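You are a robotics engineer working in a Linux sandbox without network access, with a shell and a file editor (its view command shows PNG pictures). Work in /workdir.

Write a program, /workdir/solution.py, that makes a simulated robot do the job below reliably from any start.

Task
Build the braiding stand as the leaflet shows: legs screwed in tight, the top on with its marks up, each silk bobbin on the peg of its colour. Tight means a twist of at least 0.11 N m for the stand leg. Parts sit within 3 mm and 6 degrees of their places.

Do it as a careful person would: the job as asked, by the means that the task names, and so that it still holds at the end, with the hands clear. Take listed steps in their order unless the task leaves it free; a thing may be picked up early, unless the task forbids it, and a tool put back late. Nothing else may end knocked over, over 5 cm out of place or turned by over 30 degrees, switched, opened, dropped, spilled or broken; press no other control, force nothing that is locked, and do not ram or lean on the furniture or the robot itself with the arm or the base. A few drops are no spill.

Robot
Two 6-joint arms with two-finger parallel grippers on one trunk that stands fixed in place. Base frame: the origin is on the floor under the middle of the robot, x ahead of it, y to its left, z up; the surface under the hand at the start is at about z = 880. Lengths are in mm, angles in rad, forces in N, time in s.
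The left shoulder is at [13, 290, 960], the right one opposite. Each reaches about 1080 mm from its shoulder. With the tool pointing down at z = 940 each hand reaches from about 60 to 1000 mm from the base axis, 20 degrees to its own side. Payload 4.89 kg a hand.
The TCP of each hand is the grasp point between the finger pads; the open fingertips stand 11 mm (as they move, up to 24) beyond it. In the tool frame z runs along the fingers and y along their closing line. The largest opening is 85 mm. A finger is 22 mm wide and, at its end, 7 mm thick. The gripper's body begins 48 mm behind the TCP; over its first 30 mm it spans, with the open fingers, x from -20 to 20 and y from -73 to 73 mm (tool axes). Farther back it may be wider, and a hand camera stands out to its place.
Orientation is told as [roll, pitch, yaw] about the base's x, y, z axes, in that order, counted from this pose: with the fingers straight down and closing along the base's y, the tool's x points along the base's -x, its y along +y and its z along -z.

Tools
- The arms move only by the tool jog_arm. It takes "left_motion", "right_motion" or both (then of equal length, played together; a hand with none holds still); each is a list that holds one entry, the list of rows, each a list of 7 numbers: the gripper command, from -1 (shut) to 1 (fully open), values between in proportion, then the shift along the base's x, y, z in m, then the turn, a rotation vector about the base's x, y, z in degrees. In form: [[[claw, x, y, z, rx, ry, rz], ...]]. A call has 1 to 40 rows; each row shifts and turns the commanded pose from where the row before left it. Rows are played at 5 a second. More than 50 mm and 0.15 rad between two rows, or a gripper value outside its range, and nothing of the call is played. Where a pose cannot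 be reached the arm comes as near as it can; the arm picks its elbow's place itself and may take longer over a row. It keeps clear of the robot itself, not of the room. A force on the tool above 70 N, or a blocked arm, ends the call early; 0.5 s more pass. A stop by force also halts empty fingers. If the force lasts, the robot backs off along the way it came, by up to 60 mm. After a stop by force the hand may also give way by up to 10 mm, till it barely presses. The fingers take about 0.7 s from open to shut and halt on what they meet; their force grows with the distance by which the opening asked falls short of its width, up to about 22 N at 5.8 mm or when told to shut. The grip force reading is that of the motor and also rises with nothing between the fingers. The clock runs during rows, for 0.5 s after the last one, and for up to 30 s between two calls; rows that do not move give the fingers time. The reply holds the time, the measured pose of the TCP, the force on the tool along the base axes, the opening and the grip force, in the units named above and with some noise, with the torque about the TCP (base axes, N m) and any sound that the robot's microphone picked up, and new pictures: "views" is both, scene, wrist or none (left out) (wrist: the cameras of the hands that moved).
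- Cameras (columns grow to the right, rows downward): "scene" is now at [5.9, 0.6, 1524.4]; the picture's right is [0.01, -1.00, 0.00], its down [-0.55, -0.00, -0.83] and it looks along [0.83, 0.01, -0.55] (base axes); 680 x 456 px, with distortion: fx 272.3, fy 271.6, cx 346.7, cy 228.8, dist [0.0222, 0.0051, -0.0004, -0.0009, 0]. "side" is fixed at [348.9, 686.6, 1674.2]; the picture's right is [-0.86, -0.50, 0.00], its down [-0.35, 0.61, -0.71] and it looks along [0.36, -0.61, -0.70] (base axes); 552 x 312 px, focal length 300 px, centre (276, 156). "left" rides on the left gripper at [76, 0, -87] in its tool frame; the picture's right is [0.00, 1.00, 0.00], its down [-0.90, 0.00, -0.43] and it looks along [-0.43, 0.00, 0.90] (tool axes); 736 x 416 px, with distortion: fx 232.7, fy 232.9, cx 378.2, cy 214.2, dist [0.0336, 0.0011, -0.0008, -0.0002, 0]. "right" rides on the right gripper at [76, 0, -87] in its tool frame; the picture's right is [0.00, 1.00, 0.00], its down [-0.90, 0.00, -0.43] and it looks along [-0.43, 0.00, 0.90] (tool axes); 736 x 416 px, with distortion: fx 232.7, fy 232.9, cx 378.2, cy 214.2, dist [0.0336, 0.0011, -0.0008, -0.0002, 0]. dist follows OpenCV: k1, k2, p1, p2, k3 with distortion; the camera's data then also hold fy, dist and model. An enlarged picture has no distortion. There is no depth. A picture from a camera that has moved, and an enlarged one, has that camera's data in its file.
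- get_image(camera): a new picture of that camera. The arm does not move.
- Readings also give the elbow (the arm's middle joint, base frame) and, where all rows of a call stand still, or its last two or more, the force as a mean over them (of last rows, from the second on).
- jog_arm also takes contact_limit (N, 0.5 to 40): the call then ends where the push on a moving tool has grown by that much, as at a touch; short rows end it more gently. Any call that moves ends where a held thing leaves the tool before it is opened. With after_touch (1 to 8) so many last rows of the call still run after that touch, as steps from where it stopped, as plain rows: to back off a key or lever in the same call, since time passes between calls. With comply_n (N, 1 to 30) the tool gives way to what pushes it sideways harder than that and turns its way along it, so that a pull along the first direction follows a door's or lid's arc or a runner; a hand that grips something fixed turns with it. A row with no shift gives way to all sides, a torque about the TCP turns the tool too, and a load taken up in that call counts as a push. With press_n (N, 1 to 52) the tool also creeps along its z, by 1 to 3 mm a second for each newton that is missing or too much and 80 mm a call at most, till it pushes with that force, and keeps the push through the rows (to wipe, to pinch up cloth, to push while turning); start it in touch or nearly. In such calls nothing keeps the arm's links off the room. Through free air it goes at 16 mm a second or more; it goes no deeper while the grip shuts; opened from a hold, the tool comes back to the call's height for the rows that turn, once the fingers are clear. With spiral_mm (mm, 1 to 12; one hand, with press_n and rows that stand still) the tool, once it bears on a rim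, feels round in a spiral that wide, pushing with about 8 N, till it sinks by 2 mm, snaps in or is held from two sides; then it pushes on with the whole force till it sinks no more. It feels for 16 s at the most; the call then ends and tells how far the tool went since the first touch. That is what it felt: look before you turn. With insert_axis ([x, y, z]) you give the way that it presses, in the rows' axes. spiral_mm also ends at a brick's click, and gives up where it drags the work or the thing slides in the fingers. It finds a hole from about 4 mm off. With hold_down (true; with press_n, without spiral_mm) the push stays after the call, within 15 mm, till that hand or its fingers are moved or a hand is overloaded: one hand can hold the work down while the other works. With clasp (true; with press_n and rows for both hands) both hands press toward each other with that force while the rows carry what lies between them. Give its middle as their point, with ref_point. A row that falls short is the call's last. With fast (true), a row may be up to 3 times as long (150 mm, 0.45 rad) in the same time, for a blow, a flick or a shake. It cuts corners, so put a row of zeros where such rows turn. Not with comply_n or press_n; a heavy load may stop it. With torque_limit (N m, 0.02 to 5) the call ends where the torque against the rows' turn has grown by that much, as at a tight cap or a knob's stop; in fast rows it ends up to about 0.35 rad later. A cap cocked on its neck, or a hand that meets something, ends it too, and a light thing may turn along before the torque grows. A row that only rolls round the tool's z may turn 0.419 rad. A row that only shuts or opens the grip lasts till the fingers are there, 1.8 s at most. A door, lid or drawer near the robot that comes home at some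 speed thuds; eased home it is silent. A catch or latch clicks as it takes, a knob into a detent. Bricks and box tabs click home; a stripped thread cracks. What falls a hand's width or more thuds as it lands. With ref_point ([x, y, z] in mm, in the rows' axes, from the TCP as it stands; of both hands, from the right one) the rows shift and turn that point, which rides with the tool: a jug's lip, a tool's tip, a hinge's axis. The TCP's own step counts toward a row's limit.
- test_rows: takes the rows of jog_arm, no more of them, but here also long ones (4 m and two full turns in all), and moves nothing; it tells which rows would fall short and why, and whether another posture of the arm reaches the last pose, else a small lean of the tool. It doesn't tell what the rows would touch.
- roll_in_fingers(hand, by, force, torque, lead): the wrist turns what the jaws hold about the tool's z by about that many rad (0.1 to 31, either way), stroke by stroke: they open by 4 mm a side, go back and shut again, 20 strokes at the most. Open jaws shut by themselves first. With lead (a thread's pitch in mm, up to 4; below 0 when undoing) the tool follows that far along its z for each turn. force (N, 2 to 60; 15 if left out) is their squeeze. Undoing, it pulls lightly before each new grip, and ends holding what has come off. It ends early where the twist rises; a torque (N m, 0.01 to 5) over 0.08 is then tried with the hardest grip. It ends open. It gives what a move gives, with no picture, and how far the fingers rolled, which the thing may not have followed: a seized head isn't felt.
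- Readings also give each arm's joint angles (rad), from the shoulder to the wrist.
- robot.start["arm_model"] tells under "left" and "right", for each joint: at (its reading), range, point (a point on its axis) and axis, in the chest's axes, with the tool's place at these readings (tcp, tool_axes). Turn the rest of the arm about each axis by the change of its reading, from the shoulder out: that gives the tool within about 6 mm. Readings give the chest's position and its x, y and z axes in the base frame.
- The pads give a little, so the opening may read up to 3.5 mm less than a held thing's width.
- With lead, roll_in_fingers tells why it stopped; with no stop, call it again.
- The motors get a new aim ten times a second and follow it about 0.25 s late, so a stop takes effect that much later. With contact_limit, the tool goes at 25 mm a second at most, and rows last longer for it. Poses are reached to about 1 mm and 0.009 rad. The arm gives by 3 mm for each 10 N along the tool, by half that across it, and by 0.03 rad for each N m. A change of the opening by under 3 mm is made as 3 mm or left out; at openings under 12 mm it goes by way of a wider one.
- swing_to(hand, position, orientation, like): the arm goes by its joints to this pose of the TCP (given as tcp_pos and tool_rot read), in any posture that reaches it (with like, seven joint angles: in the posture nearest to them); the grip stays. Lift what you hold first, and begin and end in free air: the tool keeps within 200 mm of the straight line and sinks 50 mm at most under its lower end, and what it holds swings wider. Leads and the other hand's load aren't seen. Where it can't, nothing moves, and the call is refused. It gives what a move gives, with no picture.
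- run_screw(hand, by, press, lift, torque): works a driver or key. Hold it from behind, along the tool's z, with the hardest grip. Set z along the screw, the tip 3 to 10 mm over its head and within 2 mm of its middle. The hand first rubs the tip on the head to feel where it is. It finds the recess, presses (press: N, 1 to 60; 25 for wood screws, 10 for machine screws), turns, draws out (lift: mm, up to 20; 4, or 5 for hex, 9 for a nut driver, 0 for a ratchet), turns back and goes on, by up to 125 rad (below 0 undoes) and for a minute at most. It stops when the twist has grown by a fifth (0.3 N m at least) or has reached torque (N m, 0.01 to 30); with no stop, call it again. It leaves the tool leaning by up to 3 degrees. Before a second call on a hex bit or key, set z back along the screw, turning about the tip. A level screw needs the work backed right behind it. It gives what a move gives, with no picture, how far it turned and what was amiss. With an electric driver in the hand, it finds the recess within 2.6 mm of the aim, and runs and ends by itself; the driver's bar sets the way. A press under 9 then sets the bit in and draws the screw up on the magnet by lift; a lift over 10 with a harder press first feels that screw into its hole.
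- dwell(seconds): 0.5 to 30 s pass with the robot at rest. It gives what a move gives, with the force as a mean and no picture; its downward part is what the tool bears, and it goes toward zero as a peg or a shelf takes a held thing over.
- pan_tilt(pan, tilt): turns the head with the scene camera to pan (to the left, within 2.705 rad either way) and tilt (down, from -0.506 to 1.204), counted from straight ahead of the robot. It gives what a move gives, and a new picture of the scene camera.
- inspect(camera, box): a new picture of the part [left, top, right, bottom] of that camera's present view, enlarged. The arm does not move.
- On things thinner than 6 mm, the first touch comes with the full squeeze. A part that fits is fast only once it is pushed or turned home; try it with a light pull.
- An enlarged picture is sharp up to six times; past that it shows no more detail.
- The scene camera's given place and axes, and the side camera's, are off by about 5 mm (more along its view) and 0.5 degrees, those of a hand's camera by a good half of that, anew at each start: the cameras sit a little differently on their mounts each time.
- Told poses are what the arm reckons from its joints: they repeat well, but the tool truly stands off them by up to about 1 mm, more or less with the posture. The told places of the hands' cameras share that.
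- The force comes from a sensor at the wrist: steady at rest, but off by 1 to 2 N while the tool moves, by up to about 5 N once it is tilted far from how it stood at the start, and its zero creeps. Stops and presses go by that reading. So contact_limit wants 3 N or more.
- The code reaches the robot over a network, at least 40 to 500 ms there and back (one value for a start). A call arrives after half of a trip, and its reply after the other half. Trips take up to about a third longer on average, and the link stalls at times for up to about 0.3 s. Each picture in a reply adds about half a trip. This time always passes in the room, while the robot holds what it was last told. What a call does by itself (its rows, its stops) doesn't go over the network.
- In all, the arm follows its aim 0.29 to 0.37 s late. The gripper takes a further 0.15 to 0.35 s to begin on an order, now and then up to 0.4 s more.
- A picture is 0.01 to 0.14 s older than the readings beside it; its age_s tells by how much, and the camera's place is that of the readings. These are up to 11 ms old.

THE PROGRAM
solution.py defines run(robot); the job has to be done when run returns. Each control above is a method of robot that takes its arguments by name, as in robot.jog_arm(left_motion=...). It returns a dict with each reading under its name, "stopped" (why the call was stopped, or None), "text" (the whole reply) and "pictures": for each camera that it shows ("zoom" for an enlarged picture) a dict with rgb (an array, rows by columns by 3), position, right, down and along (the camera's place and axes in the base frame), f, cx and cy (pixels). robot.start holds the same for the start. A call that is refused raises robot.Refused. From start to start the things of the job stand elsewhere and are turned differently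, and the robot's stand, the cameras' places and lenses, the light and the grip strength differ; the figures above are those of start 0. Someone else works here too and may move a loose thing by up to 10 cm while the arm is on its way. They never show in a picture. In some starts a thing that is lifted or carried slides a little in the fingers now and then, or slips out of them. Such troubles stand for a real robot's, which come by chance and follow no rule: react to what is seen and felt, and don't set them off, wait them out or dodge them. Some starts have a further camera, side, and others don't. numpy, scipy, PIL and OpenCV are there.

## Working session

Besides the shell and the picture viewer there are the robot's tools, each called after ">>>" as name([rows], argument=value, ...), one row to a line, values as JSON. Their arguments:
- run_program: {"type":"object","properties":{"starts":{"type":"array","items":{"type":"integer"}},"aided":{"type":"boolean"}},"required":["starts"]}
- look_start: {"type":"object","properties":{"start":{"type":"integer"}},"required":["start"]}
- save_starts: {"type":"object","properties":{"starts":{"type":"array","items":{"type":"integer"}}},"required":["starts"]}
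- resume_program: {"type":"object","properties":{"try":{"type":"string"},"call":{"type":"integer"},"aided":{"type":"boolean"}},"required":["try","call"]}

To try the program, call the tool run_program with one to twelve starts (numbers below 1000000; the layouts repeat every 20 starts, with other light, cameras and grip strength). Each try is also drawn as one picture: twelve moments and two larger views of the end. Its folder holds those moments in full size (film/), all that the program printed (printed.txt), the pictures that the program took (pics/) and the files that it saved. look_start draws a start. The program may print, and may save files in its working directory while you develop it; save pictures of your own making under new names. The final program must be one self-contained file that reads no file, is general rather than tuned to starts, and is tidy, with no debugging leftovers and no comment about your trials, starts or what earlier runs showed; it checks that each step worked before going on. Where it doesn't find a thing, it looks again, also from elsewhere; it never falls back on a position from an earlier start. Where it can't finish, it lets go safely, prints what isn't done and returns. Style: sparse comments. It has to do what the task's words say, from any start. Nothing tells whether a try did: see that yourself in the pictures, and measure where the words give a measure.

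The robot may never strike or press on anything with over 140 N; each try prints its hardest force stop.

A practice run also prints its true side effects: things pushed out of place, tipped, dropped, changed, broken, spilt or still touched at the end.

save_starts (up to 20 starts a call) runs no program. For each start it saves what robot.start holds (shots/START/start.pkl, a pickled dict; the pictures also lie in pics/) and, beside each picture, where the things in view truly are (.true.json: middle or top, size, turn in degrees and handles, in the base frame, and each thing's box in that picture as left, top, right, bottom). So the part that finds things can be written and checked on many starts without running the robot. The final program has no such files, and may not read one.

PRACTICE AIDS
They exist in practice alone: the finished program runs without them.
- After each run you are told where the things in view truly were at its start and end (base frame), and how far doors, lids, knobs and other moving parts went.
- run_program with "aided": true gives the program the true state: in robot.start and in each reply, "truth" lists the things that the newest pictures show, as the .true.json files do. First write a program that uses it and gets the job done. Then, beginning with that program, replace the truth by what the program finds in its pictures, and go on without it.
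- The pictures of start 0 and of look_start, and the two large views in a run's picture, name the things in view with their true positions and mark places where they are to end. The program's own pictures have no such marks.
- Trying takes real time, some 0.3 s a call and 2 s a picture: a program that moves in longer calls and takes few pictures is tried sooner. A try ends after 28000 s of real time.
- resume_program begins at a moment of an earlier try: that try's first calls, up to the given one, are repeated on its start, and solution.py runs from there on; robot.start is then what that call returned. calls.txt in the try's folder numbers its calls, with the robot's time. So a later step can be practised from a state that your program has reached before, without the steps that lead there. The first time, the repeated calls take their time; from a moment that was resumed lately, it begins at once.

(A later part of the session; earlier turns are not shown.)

```bash
cd /workdir; sed -n 1,420p solution.py
```

```text
"""Builds the braiding stand: four legs, the top, then each bobbin on the peg of its colour.

Lengths are in mm and angles in rad, in the robot's base frame.
"""
import copy
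import heapq

import cv2
import numpy as np
from scipy.spatial.transform import Rotation

X, Y, Z = np.eye(3)
DOWN = np.diag([-1.0, 1.0, -1.0])
RANDOM = np.random.default_rng(0)


# ---------------------------------------------------------------- geometry

def unit(v):
    return v / np.maximum(np.linalg.norm(v, axis=-1, keepdims=True), 1e-9)


def length(v):
    return np.linalg.norm(v, axis=-1)


def turn(rotvec):
    return Rotation.from_rotvec(rotvec).as_matrix()


def rotvec(R):
    return Rotation.from_matrix(R).as_rotvec()


def swing(a, b):
    """The shortest rotation that takes direction a to direction b."""
    axis = np.cross(a, b)
    return turn(unit(axis) * np.arctan2(length(axis), np.dot(a, b)))


def heading(angle):
    return np.stack([np.cos(angle), np.sin(angle), np.zeros_like(angle)], -1)


def circle(n):
    return np.arange(n) * 2 * np.pi / n


def wrap(angle, period=2 * np.pi):
    return (angle + period / 2) % period - period / 2


class Pose:
    def __init__(self, t, R=np.eye(3)):
        self.t, self.R = np.zeros(3) + t, np.array(R, float)

    def __call__(self, points):
        return np.asarray(points, float) @ self.R.T + self.t

    def __matmul__(self, other):
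        return Pose(self(other.t), self.R @ other.R)

    def __add__(self, shift):
        return Pose(self.t + shift, self.R)

    def inv(self):
        return Pose(-self.R.T @ self.t, self.R.T)

    def local(self, points):
        return (points - self.t) @ self.R

    @property
    def axis(self):
        return self.R[:, 2]

    @property
    def yaw(self):
        return np.arctan2(self.R[1, 0], self.R[0, 0])

    @property
    def tilt(self):
        return np.arccos(np.clip(self.R[2, 2], -1, 1))

    @property
    def flat(self):
        return abs(wrap(self.tilt, np.pi / 2)) < 0.05


def level(t, yaw=0.0):
    return Pose(t, turn(Z * yaw))


# ---------------------------------------------------------------- the parts

# hue and its tolerance in degrees, least and most saturation
COLOURS = {
    'red': (-1, 11, 0.36, 1.1), 'yellow': (49, 9.5, 0.54, 1.1), 'green': (124, 25, 0.23, 1.1),
    'blue': (221, 14, 0.32, 1.1), 'dark': (23, 7, 0.14, 0.74), 'light': (35.5, 7, 0.2, 0.63),
    'grey': (0, 360, -1, 0.23),
}
CORNERS = np.array([[-1, 1, 0], [1, 1, 0], [1, -1, 0], [-1, -1, 0]], float)
SILKS = ('red', 'blue', 'yellow', 'green')
IS, NOT, AROUND = range(3)


def spiral(n):
    return (np.arange(n) + 0.5) / n, heading(np.arange(n) * 2.39996)


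def disc(r0, r1, z, n, centre=0, up=1):
    s, out = spiral(n)
    return out * np.sqrt(r0 ** 2 + s * (r1 ** 2 - r0 ** 2))[:, None] + Z * z + centre, np.tile(Z * up, (n, 1))


def tube(r, z0, z1, n):
    s, out = spiral(n)
    return out * r + Z * (z0 + s * (z1 - z0))[:, None], out


def rim(r, z, gap, n, up=1):
    s, out = spiral(n)
    normals = out * np.sqrt(1 - s ** 2)[:, None] + Z * up * s[:, None]
    return out * r + Z * z + normals * gap, normals


def sheet(half_x, half_y, nx, ny, centre=0):
    points = np.array([[x, y, 0] for x in np.linspace(-half_x, half_x, nx) for y in np.linspace(-half_y, half_y, ny)])
    return points + centre, np.tile(Z, (len(points), 1))


def border(half_x, half_y, nx, ny, centre=0):
    return join(sheet(half_x, half_y, 2, ny, centre), sheet(half_x, half_y, nx, 2, centre))


def ring(r, z, n, centre=0, facing=None):
    """Points and tangents of a circle; with an eye point, only the arc that faces it."""
    out = heading(circle(n))
    points = out * r + Z * z + centre
    keep = np.ones(n, bool) if facing is None else (unit(facing - points) * out).sum(1) > 0.08
    return points[keep], np.cross(Z, out)[keep]


def line(a, b, n):
    return np.linspace(a, b, n), np.tile(unit(np.subtract(b, a)), (n, 1))


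def flanks(eye, r, z0, z1, n):
    aside = np.arccos(min(1, r / max(length(eye[:2]), 1e-6)))
    sides = heading(np.arctan2(eye[1], eye[0]) + np.array([-aside, aside])) * r
    return join(*(line(side + Z * z0, side + Z * z1, n) for side in sides))


def rectangle(half_x, half_y, nx, ny, centre=0, corner=15):
    sides = [(s * half_x * X, (half_y - corner) * Y, ny) for s in (-1, 1)]
    sides += [(s * half_y * Y, (half_x - corner) * X, nx) for s in (-1, 1)]
    return join(*(line(centre + middle - half, centre + middle + half, n) for middle, half, n in sides))


def block(eye, half_x, half_y, height, nx, ny, centre=0):
    """The silhouette of a block whose upper face lies at centre."""
    points, tangents = rectangle(half_x, half_y, nx, ny, centre, 6)
    outward = np.sign(points - centre) * (X + Y - np.abs(tangents))
    return points - Z * height * (((eye - points) * outward).sum(1, keepdims=True) > 0), tangents


def join(*pieces):
    return tuple(np.concatenate(column) for column in zip(*pieces))


def moved(pose, points, directions):
    return pose(points), directions @ pose.R.T


def balls(points, radius):
    return np.c_[points, np.full(len(points), radius)]


def slant(point, lean, back=0):
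    """A tool pose that points at point from back mm away, leaning by so many degrees."""
    R = turn(Y * np.radians(lean)) @ DOWN
    return Pose(point - back * R[:, 2], R)


def leaning(yaws, leans):
    return np.array([(level(0, yaw) @ slant(0, lean)).R for yaw in yaws for lean in leans])


def lying(tilt, height, n):
    return [(turn(Z * yaw) @ turn(Y * np.radians(tilt)), height) for yaw in circle(n)]


class Grasps:
    """Tool poses in a part's frame with their costs; each is tried all round the part's axis."""

    def __init__(self, opening, width, kinds):
        self.opening, self.width = opening, width
        self.kinds = [tool for tool, _ in kinds]
        self.tools = [level(0, yaw) @ tool for tool in self.kinds for yaw in circle(24)]
        self.t, self.R = np.array([tool.t for tool in self.tools]), np.array([tool.R for tool in self.tools])
        self.costs = np.repeat([cost for _, cost in kinds], 24)


class Part:
    """skin: what colour shows where. outline: the edges seen from an eye point.
    solids: boxes (centre, three half sizes) and cylinders (centre, radius and half height).
    rests: the ways it can lie, each a rotation and the height of its middle.
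    ends: the turns that leave it the same. lookalikes: those that leave it nearly so.
    rise: how far above a grasp the hand hovers. hover: how far above its seat the part does.
    balks: the tool poses in which a grasp has failed."""
    pose = seat = grasp = taken_from = None
    done = sought = False
    balks = ()
    marks = []
    middle = np.zeros(3)
    probes = np.zeros((1, 3))
    balls = np.zeros((0, 4))
    reaches = (4, 2.5, 1.5, 0.8)
    ends = lookalikes = (Pose(0),)
    wobble = twisting = 0.0
    last_seen = np.array([650, 80, 900.0])

    @property
    def centre(self):
        return self.pose(self.middle)

    def bottom(self, pose):
        """The height of a round part's lowest point in this pose."""
        centre, (radius, half) = self.solids[0]
        return pose(centre)[2] - half * abs(np.cos(pose.tilt)) - radius * np.sin(pose.tilt)

    def way_up(self, pose):
        """The direction from which the fingers come to the part in this pose."""
        return Z

    def covers(self, point):
        return False

    def lose(self):
        if self.pose:
            self.last_seen = self.centre * [1, 1, 0] + Z * 900
        self.pose = self.seat = None
        self.done = False

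    def obstacles(self):
        return [(self.pose @ Pose(centre), np.array(half, float)) for centre, half in self.solids]


class Base(Part):
    """Its origin is the middle of its upper face."""
    name, colour, radius = 'base', 'dark', 110
    thickness = 24
    holes = CORNERS * 37
    pegs = dict(zip(SILKS, CORNERS * [36, 102, 0]))
    skin = [('dark', IS, *join(sheet(64, 66, 4, 4), sheet(66, 122, 2, 7), sheet(6, 124, 2, 7))),
            ('dark', NOT, *border(84, 144, 5, 9)),
            *((colour, IS, *disc(11, 20, 0, 14, peg)) for colour, peg in pegs.items())]
    solids = [([0, 0, -12], [70, 130, 12]), *((peg + Z * 13, [4, 13]) for peg in pegs.values())]
    rests, step, probes = lying(0, 24, 24), 12, CORNERS * 50

    def outline(self, eye):
        return join(rectangle(70, 130, 15, 30), *(ring(4.1, 0.2, 14, hole) for hole in self.holes),
                    *(ring(21, 0.2, 40, peg) for peg in self.pegs.values()))


class Board(Part):
    """Its origin is the middle of its upper face."""
    name, colour, radius = 'board', 'grey', 450
    thickness = 12
    rack = np.array([100.0, -280, 18])
    slots = rack + np.outer([90, 30, -30, -90], Y)
    skin = [('grey', IS, *border(136, 428, 7, 18)), ('grey', NOT, *sheet(3, 420, 2, 18, [-158, 0, -12])),
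            ('grey', NOT, *sheet(135, 452, 10, 2)), ('grey', NOT, *sheet(3, 150, 2, 8, [158, 270, 0])),
            ('light', IS, *sheet(15, 108, 2, 8, rack))]
    solids = [([0, 0, -6], [148, 441, 6]), (rack - Z * 9, [22, 115, 9])]
    balls = balls(sheet(15, 108, 3, 18, rack - Z * 9)[0], 9)
    reaches = (12, 8, 5, 2.5, 1.2)

    def outline(self, eye):
        return join(block(eye, 147.5, 440.5, 12, 15, 40), block(eye, 22, 115, 18, 4, 20, self.rack),
                    *(ring(4.5, 0, 12, slot) for slot in self.slots))


class Leaflet(Part):
    """A card on an easel; its origin is the middle of its front foot."""
    name, colour, radius = 'leaflet', 'grey', 250
    face = Pose([76.5, 0, 132.5], turn(-Y * np.pi / 3))
    skin = [('grey', IS, *moved(face, *join(sheet(140, 3, 14, 2, Y * 201), sheet(60, 3, 8, 2, [80, -201, 0])))),
            ('grey', IS, *moved(face, *sheet(3, 200, 2, 20, X * 143))),
            ('grey', NOT, *moved(face, *sheet(5, 200, 2, 20, X * 170))),
            ('grey', NOT, *moved(face, *sheet(140, 4, 14, 2, Y * 221))),
            ('grey', NOT, *moved(face, *sheet(70, 4, 10, 2, [70, -221, 0])))]
    reaches = (12, 8, 5, 2.5, 1.2)

    def outline(self, eye):
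        return moved(self.face, *rectangle(153, 210, 25, 25))

    def obstacles(self):
        return [(self.pose @ self.face @ Pose(Z * -60), np.array([153, 210, 60.0]))]

    def hides(self, eye, point):
        a, b = (self.pose @ self.face).local(np.array([eye, point]))
        return a[2] > 0 > b[2] and (np.abs(a + (b - a) * a[2] / (a[2] - b[2]))[:2] < [153, 210]).all()


class Leg(Part):
    """Its origin is the middle of the foot: the stud lies below, the tenon ends 166 above."""
    name, colour, radius = 'leg', 'light', 100
    middle = Z * 80.0
    skin = [('light', IS, *tube(10, 3, 147, 70)),
            ('light', IS, *join(tube(4, 153, 163, 10), tube(11, 135, 149, 16))),
            ('light', AROUND, *tube(16, 10, 150, 110)),
            ('light', AROUND, *join(rim(12, 0, 5, 40, -1), tube(11, 159, 166, 12), rim(5, 166, 5, 16)))]
    solids = [(Z * 75, [12, 75]), (Z * 78, [5, 88])]
    balls = np.r_[balls(np.outer(np.linspace(10, 140, 10), Z), 13), balls([Z * 161, Z * -5], 5)]
    rests = lying(0, 84, 1) + lying(90, 12, 24) + lying(72, 32, 16) + lying(108, 32, 16) + lying(40, 68, 12)
    lookalikes = (Pose(0), Pose(Z * 152, turn(X * np.pi)))
    step, probes = 10, np.outer([-60, 0, 60], Z)
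    in_line = [Grasps(44, 24, [(slant(Z * 125, 0), 0)])]
    aslant = [(slant(Z * 122, lean, back), 8 + lean ** 2 / 200)
              for lean, back in ((20, 4), (-20, 4), (-35, 20), (-45, 20), (-55, 20))]
    across = [(slant(Z * height, lean, back), cost + abs(height - 75) / 10) for height in (25, 50, 75, 105, 130)
              for lean, back, cost in ((90, 15.5, 8), (110, 20.5, 10), (70, 20.5, 15),
                                       (-90, 15.5, 8), (-70, 20.5, 10), (-110, 20.5, 15))]
    grasps = in_line + [Grasps(44, 24, aslant + across),
                        Grasps(35, 24, [(tool, cost + 4) for tool, cost in aslant + across])]
    rise, hover, force = 78, 36, 4
    wobble = 0.02
    loose_height, lead, travel = 5, 1.25 / (2 * np.pi), 8 * np.pi
    torque = 0.17  # N m, with a margin over the 0.11 that count as tight
    screwed, attempts = 0.0, 0

    def outline(self, eye):
        pieces = [flanks(eye, 12, 1, 16, 8), flanks(eye, 10.5, 32, 88, 12), flanks(eye, 12, 103, 149, 14),
                  flanks(eye, 5, 152, 163, 4), ring(12, 0, 40, facing=eye if eye[2] > 0 else None),
                  ring(12, 150, 40, facing=eye if eye[2] < 150 else None)]
        if eye[2] > 190:
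            pieces += [ring(5, 164, 16), ring(3, 166, 10)]
        return join(*pieces)


class Top(Part):
    """Its origin is the middle of the upper face."""
    name, colour, radius = 'top', 'dark', 85
    middle = Z * -9.0
    skin = [('dark', IS, *join(disc(33, 44, 0, 20), disc(60, 72, 0, 40))),
            ('dark', NOT, *disc(0, 9, -9, 8)),
            ('dark', AROUND, *join(rim(74, 0, 5, 70), rim(74, -18, 5, 70, -1), tube(79, -18, 0, 30)))]
    marks = [('pale', IS, np.concatenate([heading(circle(4)) * r for r in (55, 58, 61, 67)]), np.tile(Z, (16, 1))),
             ('hole', IS, *join(*(disc(0, 4, 0, 5, hole) for hole in Base.holes)))]
    solids = [(middle, [74, 9])]
    balls = np.r_[balls(heading(circle(28)) * 65 + middle, 9.5), balls(heading(circle(14)) * 42 + middle, 9.5)]
    rests, step, probes = lying(0, 9, 1) + lying(22, 34, 8) + lying(50, 62, 10), 10, heading(circle(4)) * 55
    grasps = [Grasps(72, 55, [(slant([0, side * 46.5, 5.5], 0), 0) for side in (-1, 1)])]
    by_edge = Grasps(44, 18, [(Pose([-62, 0, -9], np.transpose([side * Y, side * Z, X])), 0) for side in (-1, 1)])
    rise, hover, force = 38, 42, 10
    wobble, twisting = 0.005, 0.02

    def way_up(self, pose):
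        return pose.axis

    def covers(self, point):
        local = self.pose.local(point) if self.pose else Z
        return -70 < local[2] < -18 and length(local[:2]) < 55

    def outline(self, eye):
        return join(ring(74, 0, 72), ring(21.9, 0, 30), ring(74, -18, 72, facing=eye),
                    *(ring(5.4, 0, 16, hole) for hole in Base.holes))


class Bobbin(Part):
    radius = 32
    solids = [([0, 0, 0], [18, 20])]
    balls = np.r_[balls([heading(a) * 11 + Z * z for a in circle(8) for z in (-13, 13)], 7), balls([[0, 0, 0]], 18)]
    rests, step = lying(0, 20, 1) + lying(90, 18, 12)[:6], 8
    ends = (Pose(0), Pose(0, turn(X * np.pi)))
    by_side = [(end @ slant(Z, lean, 12), abs(lean + 15) / 25)
               for end in ends for lean in (-55, -45, -33, -22, -12, 0, 12, 22, 33, 45, 55)]
    by_side += [(end @ slant(Z * 10, lean, 14), 9) for end in ends for lean in (-55, -45, -33, 33, 45, 55)]
    by_ends = [(Pose(0, turn(X * side * np.pi / 2)) @ slant(0 * Z, 0, back), back / 3)
               for side in (-1, 1) for back in (10, 20)]
    grasps = [Grasps(54, 36, by_side), Grasps(45, 36, [(tool, cost + 3) for tool, cost in by_side]),
              Grasps(54, 40, by_ends)]
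    rise, hover, force = 50, 48, 10
    wobble = 0.01

    def __init__(self, colour):
        self.name, self.colour = colour + ' bobbin', colour
        self.skin = [(colour, IS, *tube(18, -11, 11, 60)),
                     ('light', IS, *join(tube(18, 14, 19, 20), tube(18, -19, -14, 20),
                                         disc(7, 17, 20, 16), disc(7, 17, -20, 16, up=-1))),
                     (colour + ' light', AROUND, *join(tube(22, -20, 20, 50),
                                                       rim(18, 20, 4, 40), rim(18, -20, 4, 40, -1)))]

    def outline(self, eye):
        pieces = [flanks(eye, 18, -18, 18, 10), ring(18, 12.5, 40, facing=eye), ring(18, -12.5, 40, facing=eye)]
        for end in (-1, 1):
            if eye[2] * end > 20 + 0.15 * length(eye):
                pieces += [ring(17.9, 20 * end, 40), ring(5.4, 20 * end, 16)]
            else:
                pieces.append(ring(17.9, 20 * end, 40, facing=eye))
        return join(*pieces)


class Tenons(Part):
    """The upper ends of the four legs, in the frame of the base."""
    name, radius = 'legs', 0
    middle = Z * 155.0
    skin = [('light', IS, *join(*(moved(Pose(hole), *tube(4, 153, 163, 12)) for hole in Base.holes)))]

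    def outline(self, eye):
        return join(*(moved(Pose(hole), *join(ring(12, 150, 30), ring(5, 164, 14), ring(3, 166, 10),
                                              flanks(eye - hole, 5, 152, 163, 4))) for hole in Base.holes))


# ---------------------------------------------------------------- seeing

def camera_pose(picture):
    return Pose(picture['position'], np.transpose([picture[k] for k in ('right', 'down', 'along')]))
```

>>> run_program(starts=[228,229,230,231,232,233,234,235,236,237,238,239])

```text
start 228: the program ran to its end; ended at 548 s after 240 calls; force stops 0; side effects: none; picture: runs/017_start228/film.png
truly, at the start (base frame, mm): round stand top middle [704.0, 332.0, 901.0], turned 74.0 degrees; silk bobbin middle [626.0, -123.0, 912.0], turned 171.0 degrees; silk bobbin middle [749.0, -111.0, 912.0], turned 16.0 degrees; silk bobbin middle [844.0, 117.0, 912.0], turned -136.0 degrees; silk bobbin middle [847.0, 211.0, 912.0], turned -9.0 degrees; stand leg middle [820.0, -125.0, 988.0], turned -90.0 degrees; stand leg middle [820.0, -185.0, 988.0], turned -90.0 degrees; stand leg middle [820.0, -245.0, 988.0], turned -90.0 degrees; stand leg middle [820.0, -305.0, 988.0], turned -90.0 degrees; braiding stand base middle [652.0, 65.0, 917.0], turned -90.0 degrees
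truly, at the end (base frame, mm): round stand top middle [653.0, 66.0, 1075.0], turned 90.0 degrees; silk bobbin middle [617.0, 168.0, 936.0], turned -160.0 degrees; silk bobbin middle [689.0, 167.0, 936.0], turned 32.0 degrees; silk bobbin middle [688.0, -36.0, 936.0], turned -15.0 degrees; silk bobbin middle [616.0, -36.0, 936.0], turned 21.0 degrees; stand leg middle [689.0, 103.0, 994.0], turned -24.0 degrees; stand leg middle [615.0, 103.0, 994.0], turned -54.0 degrees; stand leg middle [689.0, 29.0, 994.0], turned -71.0 degrees; stand leg middle [615.0, 29.0, 994.0], turned -55.0 degrees; button packet middle [410.0, -570.0, 883.0], turned -90.0 degrees; bag sealer arm middle [510.0, -784.0, 1020.0], turned to 20.0 degrees (shut 20.0, open 0.0); repair ticket middle [420.0, 710.0, 881.0], turned -90.0 degrees; rubber stamp middle [520.0, 710.0, 919.0], turned -90.0 degrees; gummed tape dispenser lever middle [555.0, 872.0, 1066.0], turned to -0.0 degrees (shut 0.0, open 65.0); bag sealer middle [473.0, -810.0, 927.0], turned -90.0 degrees
truly, parts that move: gummed tape dispenser lever turns from 0 (shut) to 65 (open) degrees: -0 at the start, -0 to -0 on the way, -0 at the end; bag sealer arm turns from 20 (shut) to 0 (open) degrees: 20 at the start, 20 to 20 on the way, 20 at the end; packing table top center drawer slides from 0 (shut) to 288 (open) mm: 0 at the start, 0 to 0 on the way, 0 at the end; button press ram slides from 0 (shut) to 44 (open) mm: -0 at the start, -0 to -0 on the way, -0 at the end; card embosser roller yoke slides from 0 (shut) to 4 (open) mm: 0 at the start, 0 to 0 on the way, 0 at the end; card embosser lower roller turns from 0 (shut) to 360 (open) degrees: 0 at the start, 0 to 0 on the way, 0 at the end
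The stand is built.

start 229: the program ran to its end; ended at 544 s after 248 calls; force stops 0; side effects: none; picture: runs/017_start229/film.png
truly, at the start (base frame, mm): round stand top middle [580.0, 348.0, 901.0], turned 121.0 degrees; silk bobbin middle [665.0, -78.0, 912.0], turned -46.0 degrees; silk bobbin middle [650.0, -231.0, 912.0], turned 90.0 degrees; silk bobbin middle [659.0, 91.0, 912.0], turned -134.0 degrees; silk bobbin middle [718.0, 218.0, 912.0], turned -78.0 degrees; stand leg middle [720.0, -125.0, 988.0], turned -90.0 degrees; stand leg middle [720.0, -185.0, 988.0], turned -90.0 degrees; stand leg middle [720.0, -245.0, 988.0], turned -90.0 degrees; stand leg middle [720.0, -305.0, 988.0], turned -90.0 degrees; braiding stand base middle [552.0, 65.0, 917.0], turned -90.0 degrees; braiding stand board middle [620.0, 65.0, 895.0], turned -90.0 degrees; leaflet middle [880.0, -78.0, 1013.0], turned -90.0 degrees; bag sealer plug middle [693.0, -570.0, 965.0], turned -90.0 degrees; yellow t-shirt middle [889.0, -388.0, 918.0], its own corners (two of the hem, then the upper outer ends) [[807.0, -396.0, 886.0], [873.0, -383.0, 886.0], [937.0, -486.0, 886.0], [831.0, -320.0, 886.0]], the middle of its top edge [969.0, -409.0, 886.0], 19% lying open; sewing basket middle [880.0, -402.0, 925.0], turned -90.0 degrees; paste dauber middle [800.0, 320.0, 909.0], turned 90.0 degrees
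truly, at the end (base frame, mm): round stand top middle [552.0, 66.0, 1075.0], turned 90.0 degrees; silk bobbin middle [516.0, 168.0, 936.0], turned -76.0 degrees; silk bobbin middle [588.0, 168.0, 936.0], turned 30.0 degrees; silk bobbin middle [587.0, -36.0, 936.0], turned -159.0 degrees; silk bobbin middle [516.0, -36.0, 936.0], turned -7.0 degrees; stand leg middle [589.0, 103.0, 994.0], turned -10.0 degrees; stand leg middle [515.0, 103.0, 994.0], turned -90.0 degrees; stand leg middle [589.0, 29.0, 994.0], turned -45.0 degrees; stand leg middle [515.0, 29.0, 994.0], turned -42.0 degrees; button packet middle [310.0, -570.0, 883.0], turned -90.0 degrees; bag sealer arm middle [410.0, -784.0, 1020.0], turned to 20.0 degrees (shut 20.0, open 0.0); rubber stamp middle [420.0, 710.0, 919.0], turned -90.0 degrees; repair ticket middle [320.0, 710.0, 881.0], turned -90.0 degrees; gummed tape dispenser lever middle [455.0, 872.0, 1066.0], turned to -0.0 degrees (shut 0.0, open 65.0); bag sealer middle [372.0, -810.0, 927.0], turned -90.0 degrees; bag sealer cord middle [556.0, -704.0, 887.0]
truly, parts that move: gummed tape dispenser lever turns from 0 (shut) to 65 (open) degrees: -0 at the start, -0 to -0 on the way, -0 at the end; packing table top center drawer slides from 0 (shut) to 288 (open) mm: 0 at the start, 0 to 0 on the way, 0 at the end; bag sealer arm turns from 20 (shut) to 0 (open) degrees: 20 at the start, 20 to 20 on the way, 20 at the end
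The stand is built.

start 230: the program ran to its end; ended at 632 s after 249 calls; force stops 0; side effects: none; picture: runs/017_start230/film.png
truly, at the start (base frame, mm): round stand top middle [742.0, 402.0, 901.0], turned -90.0 degrees; silk bobbin middle [664.0, -208.0, 912.0], turned -179.0 degrees; silk bobbin middle [594.0, -126.0, 912.0], turned 61.0 degrees; silk bobbin middle [796.0, 80.0, 912.0], turned 132.0 degrees; silk bobbin middle [740.0, 184.0, 912.0], turned 177.0 degrees; stand leg middle [770.0, -125.0, 988.0], turned -90.0 degrees; stand leg middle [770.0, -185.0, 988.0], turned -90.0 degrees; stand leg middle [770.0, -245.0, 988.0], turned -90.0 degrees; stand leg middle [770.0, -305.0, 988.0], turned -90.0 degrees; braiding stand base middle [602.0, 65.0, 917.0], turned -90.0 degrees; braiding stand board middle [670.0, 65.0, 895.0], turned -90.0 degrees; bag sealer plug middle [743.0, -570.0, 965.0], turned -90.0 degrees
truly, at the end (base frame, mm): round stand top middle [602.0, 65.0, 1075.0], turned -90.0 degrees; silk bobbin middle [566.0, 166.0, 936.0], turned 107.0 degrees; silk bobbin middle [638.0, 167.0, 936.0], turned -24.0 degrees; silk bobbin middle [638.0, -37.0, 936.0], turned 177.0 degrees; silk bobbin middle [566.0, -37.0, 936.0], turned -108.0 degrees; stand leg middle [639.0, 102.0, 994.0], turned -23.0 degrees; stand leg middle [565.0, 102.0, 994.0], turned -68.0 degrees; stand leg middle [639.0, 28.0, 994.0], turned -54.0 degrees; stand leg middle [565.0, 28.0, 994.0], turned -46.0 degrees; button packet middle [360.0, -570.0, 883.0], turned -90.0 degrees; bag sealer arm middle [460.0, -784.0, 1020.0], turned to 20.0 degrees (shut 20.0, open 0.0); repair ticket middle [370.0, 710.0, 881.0], turned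 -90.0 degrees; rubber stamp middle [470.0, 710.0, 919.0], turned -90.0 degrees; gummed tape dispenser lever middle [505.0, 872.0, 1066.0], turned to -0.0 degrees (shut 0.0, open 65.0); bag sealer middle [422.0, -810.0, 927.0], turned -90.0 degrees
truly, parts that move: gummed tape dispenser lever turns from 0 (shut) to 65 (open) degrees: -0 at the start, -0 to -0 on the way, -0 at the end; bag sealer arm turns from 20 (shut) to 0 (open) degrees: 20 at the start, 20 to 20 on the way, 20 at the end; packing table top center drawer slides from 0 (shut) to 288 (open) mm: 0 at the start, 0 to 0 on the way, 0 at the end; card embosser roller yoke slides from 0 (shut) to 4 (open) mm: 0 at the start, 0 to 0 on the way, 0 at the end; card embosser roller turns from 0 (shut) to 360 (open) degrees: 0 at the start, 0 to 0 on the way, 0 at the end; card embosser lower roller turns from 0 (shut) to 360 (open) degrees: 0 at the start, 0 to 0 on the way, 0 at the end
The stand is built.

start 231: the program ran to its end; ended at 564 s after 249 calls; force stops 0; side effects: none; picture: runs/017_start231/film.png
truly, at the start (base frame, mm): round stand top middle [629.0, 338.0, 901.0], turned -162.0 degrees; silk bobbin middle [738.0, -39.0, 912.0], turned -111.0 degrees; silk bobbin middle [584.0, -128.0, 912.0], turned -101.0 degrees; silk bobbin middle [617.0, -214.0, 912.0], turned -128.0 degrees; silk bobbin middle [678.0, 80.0, 912.0], turned -162.0 degrees; stand leg middle [720.0, -125.0, 988.0], turned -90.0 degrees; stand leg middle [720.0, -185.0, 988.0], turned -90.0 degrees; stand leg middle [720.0, -245.0, 988.0], turned -90.0 degrees; stand leg middle [720.0, -305.0, 988.0], turned -90.0 degrees; braiding stand base middle [552.0, 65.0, 917.0],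 turned -90.0 degrees; braiding stand board middle [620.0, 65.0, 895.0], turned -90.0 degrees; paste dauber middle [800.0, 320.0, 909.0], turned 90.0 degrees; leaflet middle [880.0, -78.0, 1013.0], turned -90.0 degrees; bag sealer plug middle [693.0, -570.0, 965.0], turned -90.0 degrees; paste pot middle [810.0, 400.0, 894.0], turned -90.0 degrees
truly, at the end (base frame, mm): round stand top middle [552.0, 65.0, 1075.0], turned -180.0 degrees; silk bobbin middle [517.0, 167.0, 936.0], turned 162.0 degrees; silk bobbin middle [588.0, 167.0, 936.0], turned -71.0 degrees; silk bobbin middle [589.0, -37.0, 936.0], turned -113.0 degrees; silk bobbin middle [517.0, -37.0, 936.0], turned -178.0 degrees; stand leg middle [589.0, 102.0, 994.0], turned -10.0 degrees; stand leg middle [515.0, 102.0, 994.0], turned -60.0 degrees; stand leg middle [589.0, 28.0, 994.0], turned -49.0 degrees; stand leg middle [515.0, 28.0, 994.0], turned -54.0 degrees; button packet middle [310.0, -570.0, 883.0], turned -90.0 degrees; bag sealer arm middle [410.0, -784.0, 1020.0], turned to 20.0 degrees (shut 20.0, open 0.0); rubber stamp middle [420.0, 710.0, 919.0], turned -90.0 degrees; repair ticket middle [320.0, 710.0, 881.0], turned -90.0 degrees; gummed tape dispenser lever middle [455.0, 872.0, 1066.0], turned to -0.0 degrees (shut 0.0, open 65.0); bag sealer middle [372.0, -810.0, 927.0], turned -90.0 degrees; bag sealer cord middle [556.0, -704.0, 887.0]
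truly, parts that move: bag sealer arm turns from 20 (shut) to 0 (open) degrees: 20 at the start, 20 to 20 on the way, 20 at the end; gummed tape dispenser lever turns from 0 (shut) to 65 (open) degrees: -0 at the start, -0 to -0 on the way, -0 at the end; packing table top center drawer slides from 0 (shut) to 288 (open) mm: 0 at the start, 0 to 0 on the way, 0 at the end; card embosser roller yoke slides from 0 (shut) to 4 (open) mm: 0 at the start, 0 to 0 on the way, 0 at the end
The stand is built.

start 232: the program ran to its end; ended at 611 s after 241 calls; force stops 0; side effects: none; picture: runs/017_start232/film.png
truly, at the start (base frame, mm): round stand top middle [614.0, 338.0, 901.0], turned -63.0 degrees; silk bobbin middle [729.0, -118.0, 912.0], turned 100.0 degrees; silk bobbin middle [582.0, -173.0, 912.0], turned 111.0 degrees; silk bobbin middle [578.0, -260.0, 912.0], turned 58.0 degrees; silk bobbin middle [726.0, -11.0, 912.0], turned -65.0 degrees; stand leg middle [720.0, -175.0, 988.0], turned -90.0 degrees; stand leg middle [720.0, -235.0, 988.0], turned -90.0 degrees; stand leg middle [720.0, -295.0, 988.0], turned -90.0 degrees; stand leg middle [720.0, -355.0, 988.0], turned -90.0 degrees; braiding stand base middle [552.0, 15.0, 917.0], turned -90.0 degrees; braiding stand board middle [620.0, 15.0, 895.0], turned -90.0 degrees
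truly, at the end (base frame, mm): round stand top middle [551.0, 16.0, 1075.0], turned -90.0 degrees; silk bobbin middle [516.0, 119.0, 936.0], turned 8.0 degrees; silk bobbin middle [588.0, 119.0, 936.0], turned 38.0 degrees; silk bobbin middle [588.0, -85.0, 936.0], turned 75.0 degrees; silk bobbin middle [516.0, -85.0, 936.0], turned -64.0 degrees; stand leg middle [589.0, 54.0, 994.0], turned -14.0 degrees; stand leg middle [515.0, 54.0, 994.0], turned -85.0 degrees; stand leg middle [589.0, -20.0, 994.0], turned -52.0 degrees; stand leg middle [515.0, -20.0, 994.0], turned -54.0 degrees; button packet middle [310.0, -620.0, 883.0], turned -90.0 degrees; rubber stamp middle [420.0, 660.0, 919.0], turned -90.0 degrees; repair ticket middle [320.0, 660.0, 881.0], turned -90.0 degrees; gummed tape dispenser lever middle [455.0, 822.0, 1066.0], turned to -0.0 degrees (shut 0.0, open 65.0); bag sealer arm middle [410.0, -834.0, 1020.0], turned to 20.0 degrees (shut 20.0, open 0.0); ink pad middle [600.0, 660.0, 888.0], turned -90.0 degrees; bag sealer plug middle [693.0, -620.0, 965.0], turned -90.0 degrees
truly, parts that move: bag sealer arm turns from 20 (shut) to 0 (open) degrees: 20 at the start, 20 to 20 on the way, 20 at the end; gummed tape dispenser lever turns from 0 (shut) to 65 (open) degrees: -0 at the start, -0 to -0 on the way, -0 at the end; packing table top center drawer slides from 0 (shut) to 288 (open) mm: 0 at the start, 0 to 0 on the way, 0 at the end
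The stand is built.

start 233: the program ran to its end; ended at 540 s after 254 calls; force stops 0; side effects: none; picture: runs/017_start233/film.png
truly, at the start (base frame, mm): round stand top middle [636.0, 328.0, 901.0], turned -175.0 degrees; silk bobbin middle [598.0, -234.0, 912.0], turned 160.0 degrees; silk bobbin middle [615.0, -103.0, 912.0], turned -170.0 degrees; silk bobbin middle [739.0, 2.0, 912.0], turned -76.0 degrees; silk bobbin middle [681.0, 148.0, 912.0], turned 83.0 degrees; stand leg middle [720.0, -125.0, 988.0], turned -90.0 degrees; stand leg middle [720.0, -185.0, 988.0], turned -90.0 degrees; stand leg middle [720.0, -245.0, 988.0], turned -90.0 degrees; stand leg middle [720.0, -305.0, 988.0], turned -90.0 degrees; braiding stand base middle [552.0, 65.0, 917.0], turned -90.0 degrees; braiding stand board middle [620.0, 65.0, 895.0], turned -90.0 degrees; bag sealer plug middle [693.0, -570.0, 965.0], turned -90.0 degrees; paste dauber middle [800.0, 320.0, 909.0], turned 90.0 degrees
truly, at the end (base frame, mm): round stand top middle [552.0, 65.0, 1075.0], turned -180.0 degrees; silk bobbin middle [516.0, 167.0, 936.0], turned 125.0 degrees; silk bobbin middle [588.0, 167.0, 936.0], turned 43.0 degrees; silk bobbin middle [588.0, -36.0, 936.0], turned -3.0 degrees; silk bobbin middle [516.0, -37.0, 936.0], turned 157.0 degrees; stand leg middle [589.0, 102.0, 994.0], turned -11.0 degrees; stand leg middle [515.0, 102.0, 994.0], turned -56.0 degrees; stand leg middle [589.0, 28.0, 994.0], turned -56.0 degrees; stand leg middle [515.0, 28.0, 994.0], turned -54.0 degrees; button packet middle [310.0, -570.0, 883.0], turned -90.0 degrees; bag sealer arm middle [410.0, -784.0, 1020.0], turned to 20.0 degrees (shut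 20.0, open 0.0); rubber stamp middle [420.0, 710.0, 919.0], turned -90.0 degrees; repair ticket middle [320.0, 710.0, 881.0], turned -90.0 degrees; gummed tape dispenser lever middle [455.0, 872.0, 1066.0], turned to -0.0 degrees (shut 0.0, open 65.0); bag sealer middle [372.0, -810.0, 927.0], turned -90.0 degrees; bag sealer cord middle [556.0, -704.0, 887.0]
truly, parts that move: gummed tape dispenser lever turns from 0 (shut) to 65 (open) degrees: -0 at the start, -0 to -0 on the way, -0 at the end; bag sealer arm turns from 20 (shut) to 0 (open) degrees: 20 at the start, 20 to 20 on the way, 20 at the end; packing table top center drawer slides from 0 (shut) to 288 (open) mm: 0 at the start, 0 to 0 on the way, 0 at the end; card embosser roller yoke slides from 0 (shut) to 4 (open) mm: 0 at the start, 0 to 0 on the way, 0 at the end; card embosser lower roller turns from 0 (shut) to 360 (open) degrees: 0 at the start, 0 to 0 on the way, 0 at the end
The stand is built.

start 234: the program ran to its end; ended at 569 s after 265 calls; force stops 0; side effects: none; picture: runs/017_start234/film.png
truly, at the start (base frame, mm): round stand top middle [580.0, 303.0, 901.0], turned -165.0 degrees; silk bobbin middle [662.0, -128.0, 912.0], turned 120.0 degrees; silk bobbin middle [746.0, -7.0, 912.0], turned -88.0 degrees; silk bobbin middle [698.0, 64.0, 912.0], turned 91.0 degrees; silk bobbin middle [720.0, 175.0, 912.0], turned -90.0 degrees; stand leg middle [720.0, -125.0, 988.0], turned -90.0 degrees; stand leg middle [720.0, -185.0, 988.0], turned -90.0 degrees; stand leg middle [720.0, -245.0, 988.0], turned -90.0 degrees; stand leg middle [720.0, -305.0, 988.0], turned -90.0 degrees; braiding stand base middle [552.0, 65.0, 917.0], turned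 -90.0 degrees; paste dauber middle [800.0, 320.0, 909.0], turned 90.0 degrees; braiding stand board middle [620.0, 65.0, 895.0], turned -90.0 degrees; paste pot middle [810.0, 400.0, 894.0], turned -90.0 degrees
truly, at the end (base frame, mm): round stand top middle [552.0, 64.0, 1075.0], turned -180.0 degrees; silk bobbin middle [516.0, 167.0, 936.0], turned 91.0 degrees; silk bobbin middle [588.0, 166.0, 936.0], turned 125.0 degrees; silk bobbin middle [588.0, -37.0, 936.0], turned 89.0 degrees; silk bobbin middle [517.0, -37.0, 936.0], turned -14.0 degrees; stand leg middle [589.0, 102.0, 994.0], turned -15.0 degrees; stand leg middle [515.0, 102.0, 994.0], turned -54.0 degrees; stand leg middle [589.0, 28.0, 994.0], turned -50.0 degrees; stand leg middle [515.0, 28.0, 994.0], turned -56.0 degrees; button packet middle [310.0, -570.0, 883.0], turned -90.0 degrees; bag sealer arm middle [410.0, -784.0, 1020.0], turned to 20.0 degrees (shut 20.0, open 0.0); rubber stamp middle [420.0, 710.0, 919.0], turned -90.0 degrees; repair ticket middle [320.0, 710.0, 881.0], turned -90.0 degrees; gummed tape dispenser lever middle [455.0, 872.0, 1066.0], turned to -0.0 degrees (shut 0.0, open 65.0); bag sealer middle [372.0, -810.0, 927.0], turned -90.0 degrees; bag sealer cord middle [556.0, -704.0, 887.0]
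truly, parts that move: bag sealer arm turns from 20 (shut) to 0 (open) degrees: 20 at the start, 20 to 20 on the way, 20 at the end; gummed tape dispenser lever turns from 0 (shut) to 65 (open) degrees: -0 at the start, -0 to -0 on the way, -0 at the end; packing table top center drawer slides from 0 (shut) to 288 (open) mm: 0 at the start, 0 to 0 on the way, 0 at the end; button press ram slides from 0 (shut) to 44 (open) mm: -0 at the start, -0 to -0 on the way, -0 at the end; card embosser roller yoke slides from 0 (shut) to 4 (open) mm: 0 at the start, 0 to 0 on the way, 0 at the end; card embosser roller turns from 0 (shut) to 360 (open) degrees: 0 at the start, 0 to 0 on the way, 0 at the end; card embosser lower roller turns from 0 (shut) to 360 (open) degrees: 0 at the start, 0 to 0 on the way, 0 at the end
The stand is built.

start 235: the program ran to its end; ended at 613 s after 241 calls; force stops 0; side effects: none; picture: runs/017_start235/film.png
truly, at the start (base frame, mm): round stand top middle [607.0, 336.0, 901.0], turned 121.0 degrees; silk bobbin middle [643.0, -256.0, 912.0], turned 149.0 degrees; silk bobbin middle [721.0, -46.0, 912.0], turned -17.0 degrees; silk bobbin middle [661.0, -96.0, 912.0], turned 142.0 degrees; silk bobbin middle [681.0, 109.0, 912.0], turned 178.0 degrees; stand leg middle [720.0, -175.0, 988.0], turned -90.0 degrees; stand leg middle [720.0, -235.0, 988.0], turned -90.0 degrees; stand leg middle [720.0, -295.0, 988.0], turned -90.0 degrees; stand leg middle [720.0, -355.0, 988.0], turned -90.0 degrees; braiding stand base middle [552.0, 15.0, 917.0], turned -90.0 degrees; braiding stand board middle [620.0, 15.0, 895.0], turned -90.0 degrees; paste dauber middle [800.0, 270.0, 909.0], turned 90.0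 degrees; paste pot middle [810.0, 350.0, 894.0], turned -90.0 degrees; leaflet middle [880.0, -128.0, 1013.0], turned -90.0 degrees; bag sealer plug middle [693.0, -620.0, 965.0], turned -90.0 degrees
truly, at the end (base frame, mm): round stand top middle [552.0, 15.0, 1075.0], turned 90.0 degrees; silk bobbin middle [515.0, 117.0, 936.0], turned 79.0 degrees; silk bobbin middle [586.0, 117.0, 936.0], turned -152.0 degrees; silk bobbin middle [588.0, -87.0, 936.0], turned -173.0 degrees; silk bobbin middle [516.0, -87.0, 936.0], turned 133.0 degrees; stand leg middle [588.0, 52.0, 994.0], turned -14.0 degrees; stand leg middle [514.0, 52.0, 994.0], turned -84.0 degrees; stand leg middle [588.0, -22.0, 994.0], turned -53.0 degrees; stand leg middle [514.0, -22.0, 994.0], turned -54.0 degrees; button packet middle [310.0, -620.0, 883.0], turned -90.0 degrees; rubber stamp middle [420.0, 660.0, 919.0], turned -90.0 degrees; repair ticket middle [320.0, 660.0, 881.0], turned -90.0 degrees; gummed tape dispenser lever middle [455.0, 822.0, 1066.0], turned to -0.0 degrees (shut 0.0, open 65.0); bag sealer arm middle [410.0, -834.0, 1020.0], turned to 20.0 degrees (shut 20.0, open 0.0); ink pad middle [599.0, 660.0, 888.0], turned -90.0 degrees; bag sealer plug middle [693.0, -620.0, 965.0], turned -90.0 degrees
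truly, parts that move: gummed tape dispenser lever turns from 0 (shut) to 65 (open) degrees: -0 at the start, -0 to -0 on the way, -0 at the end; bag sealer arm turns from 20 (shut) to 0 (open) degrees: 20 at the start, 20 to 20 on the way, 20 at the end; packing table top center drawer slides from 0 (shut) to 288 (open) mm: 0 at the start, 0 to 0 on the way, 0 at the end
The stand is built.

start 236: the program ran to its end; ended at 610 s after 254 calls; force stops 0; side effects: none; picture: runs/017_start236/film.png
truly, at the start (base frame, mm): round stand top middle [708.0, 396.0, 901.0], turned -111.0 degrees; silk bobbin middle [667.0, -210.0, 912.0], turned -98.0 degrees; silk bobbin middle [612.0, -123.0, 912.0], turned 128.0 degrees; silk bobbin middle [794.0, 77.0, 912.0], turned 149.0 degrees; silk bobbin middle [849.0, 167.0, 897.0], turned -89.0 degrees; stand leg middle [770.0, -125.0, 988.0], turned -90.0 degrees; stand leg middle [770.0, -185.0, 988.0], turned -90.0 degrees; stand leg middle [770.0, -245.0, 988.0], turned -90.0 degrees; stand leg middle [770.0, -305.0, 988.0], turned -90.0 degrees; braiding stand base middle [602.0, 65.0, 917.0], turned -90.0 degrees; braiding stand board middle [670.0, 65.0, 895.0], turned -90.0 degrees
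truly, at the end (base frame, mm): round stand top middle [602.0, 64.0, 1075.0], turned 180.0 degrees; silk bobbin middle [566.0, 167.0, 936.0], turned -173.0 degrees; silk bobbin middle [638.0, 167.0, 936.0], turned 154.0 degrees; silk bobbin middle [637.0, -37.0, 936.0], turned 116.0 degrees; silk bobbin middle [566.0, -37.0, 936.0], turned -39.0 degrees; stand leg middle [639.0, 102.0, 994.0], turned -26.0 degrees; stand leg middle [565.0, 102.0, 994.0], turned -67.0 degrees; stand leg middle [638.0, 28.0, 994.0], turned -45.0 degrees; stand leg middle [564.0, 28.0, 994.0], turned -56.0 degrees; button packet middle [360.0, -570.0, 883.0], turned -90.0 degrees; bag sealer arm middle [460.0, -784.0, 1020.0], turned to 20.0 degrees (shut 20.0, open 0.0); repair ticket middle [370.0, 710.0, 881.0], turned -90.0 degrees; rubber stamp middle [470.0, 710.0, 919.0], turned -90.0 degrees; bag sealer middle [423.0, -810.0, 927.0], turned -90.0 degrees
truly, parts that move: packing table top center drawer slides from 0 (shut) to 288 (open) mm: 0 at the start, 0 to 0 on the way, 0 at the end; button press lever turns from -55 (shut) to -5 (open) degrees: -55 at the start, -55 to -55 on the way, -55 at the end; card embosser roller yoke slides from 0 (shut) to 4 (open) mm: 0 at the start, 0 to 0 on the way, 0 at the end; card embosser roller turns from 0 (shut) to 360 (open) degrees: 0 at the start, 0 to 0 on the way, 0 at the end; card embosser lower roller turns from 0 (shut) to 360 (open) degrees: 0 at the start, 0 to 0 on the way, 0 at the end; bag sealer arm turns from 20 (shut) to 0 (open) degrees: 20 at the start, 20 to 20 on the way, 20 at the end
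The stand is built.

start 237: the program ran to its end; ended at 590 s after 276 calls; force stops 0; side effects: none; picture: runs/017_start237/film.png
truly, at the start (base frame, mm): round stand top middle [639.0, 496.0, 901.0], turned -69.0 degrees; silk bobbin middle [661.0, 30.0, 912.0], turned -46.0 degrees; silk bobbin middle [663.0, -42.0, 912.0], turned 77.0 degrees; silk bobbin middle [757.0, 330.0, 912.0], turned 80.0 degrees; silk bobbin middle [691.0, 125.0, 912.0], turned -54.0 degrees; stand leg middle [720.0, -25.0, 988.0], turned -90.0 degrees; stand leg middle [720.0, -85.0, 988.0], turned -90.0 degrees; stand leg middle [720.0, -145.0, 988.0], turned -90.0 degrees; stand leg middle [720.0, -205.0, 988.0], turned -90.0 degrees; bag sealer arm middle [410.0, -684.0, 1020.0], turned to 20.0 degrees (shut 20.0, open 0.0); bag sealer middle [372.0, -710.0, 927.0], turned -90.0 degrees; braiding stand base middle [552.0, 165.0, 917.0], turned -90.0 degrees; button packet middle [310.0, -470.0, 883.0], turned -90.0 degrees; bag sealer cord middle [556.0, -604.0, 887.0]; bag sealer timer dial middle [380.0, -830.0, 912.0], turned to 0.0 degrees (shut 0.0, open 210.0); braiding stand board middle [620.0, 165.0, 895.0], turned -90.0 degrees
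truly, at the end (base frame, mm): round stand top middle [550.0, 164.0, 1075.0], turned -90.0 degrees; silk bobbin middle [514.0, 265.0, 936.0], turned -13.0 degrees; silk bobbin middle [586.0, 265.0, 936.0], turned 93.0 degrees; silk bobbin middle [587.0, 61.0, 936.0], turned -177.0 degrees; silk bobbin middle [514.0, 62.0, 936.0], turned 95.0 degrees; stand leg middle [587.0, 201.0, 994.0], turned -54.0 degrees; stand leg middle [513.0, 200.0, 994.0], turned -54.0 degrees; stand leg middle [587.0, 127.0, 994.0], turned -46.0 degrees; stand leg middle [513.0, 126.0, 994.0], turned -55.0 degrees; bag sealer arm middle [410.0, -684.0, 1020.0], turned to 20.0 degrees (shut 20.0, open 0.0); button packet middle [310.0, -470.0, 883.0], turned -90.0 degrees; bag sealer middle [372.0, -710.0, 927.0], turned -90.0 degrees; bag sealer cord middle [556.0, -604.0, 887.0]; rubber stamp middle [420.0, 810.0, 919.0], turned -90.0 degrees; bag sealer timer dial middle [380.0, -830.0, 912.0], turned to 0.0 degrees (shut 0.0, open 210.0); bag sealer plug middle [693.0, -470.0, 965.0], turned -90.0 degrees
truly, parts that move: bag sealer arm turns from 20 (shut) to 0 (open) degrees: 20 at the start, 20 to 20 on the way, 20 at the end; bag sealer timer dial turns from 0 (shut) to 210 (open) degrees: 0 at the start, 0 to 0 on the way, 0 at the end; packing table top center drawer slides from 0 (shut) to 288 (open) mm: 0 at the start, 0 to 0 on the way, 0 at the end; button press ram slides from 0 (shut) to 44 (open) mm: -0 at the start, -0 to -0 on the way, -0 at the end; button press lever turns from -55 (shut) to -5 (open) degrees: -55 at the start, -55 to -55 on the way, -55 at the end; button press die tray slides from 0 (shut) to 85 (open) mm: 0 at the start, 0 to 0 on the way, 0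 at the end
Trouble: the red bobbin slipped out of the fingers
Trouble: the blue bobbin slipped out of the fingers
The stand is built.

start 238: the program ran to its end; ended at 559 s after 241 calls; force stops 0; side effects: none; picture: runs/017_start238/film.png
truly, at the start (base frame, mm): round stand top middle [726.0, 353.0, 901.0], turned 166.0 degrees; silk bobbin middle [793.0, -5.0, 912.0], turned -90.0 degrees; silk bobbin middle [717.0, -259.0, 912.0], turned -59.0 degrees; silk bobbin middle [713.0, 35.0, 912.0], turned 29.0 degrees; silk bobbin middle [739.0, -102.0, 912.0], turned 35.0 degrees; stand leg middle [770.0, -175.0, 988.0], turned -90.0 degrees; stand leg middle [770.0, -235.0, 988.0], turned -90.0 degrees; stand leg middle [770.0, -295.0, 988.0], turned -90.0 degrees; stand leg middle [770.0, -355.0, 988.0], turned -90.0 degrees; braiding stand base middle [602.0, 15.0, 917.0], turned -90.0 degrees; bag sealer plug middle [743.0, -620.0, 965.0], turned -90.0 degrees
truly, at the end (base frame, mm): round stand top middle [603.0, 14.0, 1075.0], turned 180.0 degrees; silk bobbin middle [567.0, 116.0, 936.0], turned -151.0 degrees; silk bobbin middle [639.0, 116.0, 936.0], turned -120.0 degrees; silk bobbin middle [639.0, -88.0, 936.0], turned -121.0 degrees; silk bobbin middle [567.0, -87.0, 936.0], turned 155.0 degrees; stand leg middle [640.0, 51.0, 994.0], turned -25.0 degrees; stand leg middle [566.0, 51.0, 994.0], turned -55.0 degrees; stand leg middle [640.0, -23.0, 994.0], turned -55.0 degrees; stand leg middle [566.0, -23.0, 994.0], turned -54.0 degrees; button packet middle [360.0, -620.0, 883.0], turned -90.0 degrees; repair ticket middle [370.0, 660.0, 881.0], turned -90.0 degrees; rubber stamp middle [470.0, 660.0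, 919.0], turned -90.0 degrees; gummed tape dispenser lever middle [505.0, 822.0, 1066.0], turned to -0.0 degrees (shut 0.0, open 65.0); bag sealer arm middle [460.0, -834.0, 1020.0], turned to 20.0 degrees (shut 20.0, open 0.0)
truly, parts that move: bag sealer arm turns from 20 (shut) to 0 (open) degrees: 20 at the start, 20 to 20 on the way, 20 at the end; gummed tape dispenser lever turns from 0 (shut) to 65 (open) degrees: -0 at the start, -0 to -0 on the way, -0 at the end; packing table top center drawer slides from 0 (shut) to 288 (open) mm: 0 at the start, 0 to 0 on the way, 0 at the end; card embosser roller yoke slides from 0 (shut) to 4 (open) mm: 0 at the start, 0 to 0 on the way, 0 at the end
The stand is built.

start 239: the program ran to its end; ended at 632 s after 244 calls; force stops 0; side effects: none; picture: runs/017_start239/film.png
truly, at the start (base frame, mm): round stand top middle [699.0, 353.0, 901.0], turned -156.0 degrees; silk bobbin middle [858.0, 143.0, 897.0], turned -85.0 degrees; silk bobbin middle [679.0, -280.0, 912.0], turned 96.0 degrees; silk bobbin middle [617.0, -168.0, 912.0], turned 47.0 degrees; silk bobbin middle [663.0, 190.0, 912.0], turned 6.0 degrees; stand leg middle [770.0, -175.0, 988.0], turned -90.0 degrees; stand leg middle [770.0, -235.0, 988.0], turned -90.0 degrees; stand leg middle [770.0, -295.0, 988.0], turned -90.0 degrees; stand leg middle [770.0, -355.0, 988.0], turned -90.0 degrees; bag sealer arm middle [460.0, -834.0, 1020.0], turned to 20.0 degrees (shut 20.0, open 0.0); button packet middle [360.0, -620.0, 883.0], turned -90.0 degrees; bag sealer middle [422.0, -860.0, 927.0], turned -90.0 degrees; braiding stand base middle [602.0, 15.0, 917.0], turned -90.0 degrees; bag sealer cord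 middle [606.0, -754.0, 887.0]; bag sealer plug middle [743.0, -620.0, 965.0], turned -90.0 degrees; braiding stand board middle [670.0, 15.0, 895.0], turned -90.0 degrees
truly, at the end (base frame, mm): round stand top middle [602.0, 16.0, 1075.0], turned -180.0 degrees; silk bobbin middle [565.0, 117.0, 936.0], turned 72.0 degrees; silk bobbin middle [637.0, 117.0, 936.0], turned 49.0 degrees; silk bobbin middle [639.0, -86.0, 936.0], turned 63.0 degrees; silk bobbin middle [567.0, -87.0, 936.0], turned 100.0 degrees; stand leg middle [639.0, 53.0, 994.0], turned -24.0 degrees; stand leg middle [565.0, 52.0, 994.0], turned -23.0 degrees; stand leg middle [639.0, -21.0, 994.0], turned -52.0 degrees; stand leg middle [565.0, -22.0, 994.0], turned -52.0 degrees; button packet middle [360.0, -620.0, 883.0], turned -90.0 degrees; repair ticket middle [370.0, 660.0, 881.0], turned -90.0 degrees; rubber stamp middle [470.0, 660.0, 919.0], turned -90.0 degrees; gummed tape dispenser lever middle [505.0, 822.0, 1066.0], turned to -0.0 degrees (shut 0.0, open 65.0); bag sealer arm middle [460.0, -834.0, 1020.0], turned to 20.0 degrees (shut 20.0, open 0.0)
truly, parts that move: bag sealer arm turns from 20 (shut) to 0 (open) degrees: 20 at the start, 20 to 20 on the way, 20 at the end; gummed tape dispenser lever turns from 0 (shut) to 65 (open) degrees: -0 at the start, -0 to -0 on the way, -0 at the end; packing table top center drawer slides from 0 (shut) to 288 (open) mm: 0 at the start, 0 to 0 on the way, 0 at the end; card embosser roller turns from 0 (shut) to 360 (open) degrees: 0 at the start, 0 to 0 on the way, 0 at the end; card embosser roller yoke slides from 0 (shut) to 4 (open) mm: 0 at the start, 0 to 0 on the way, 0 at the end; card embosser lower roller turns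 from 0 (shut) to 360 (open) degrees: 0 at the start, 0 to 0 on the way, 0 at the end
The stand is built.
```

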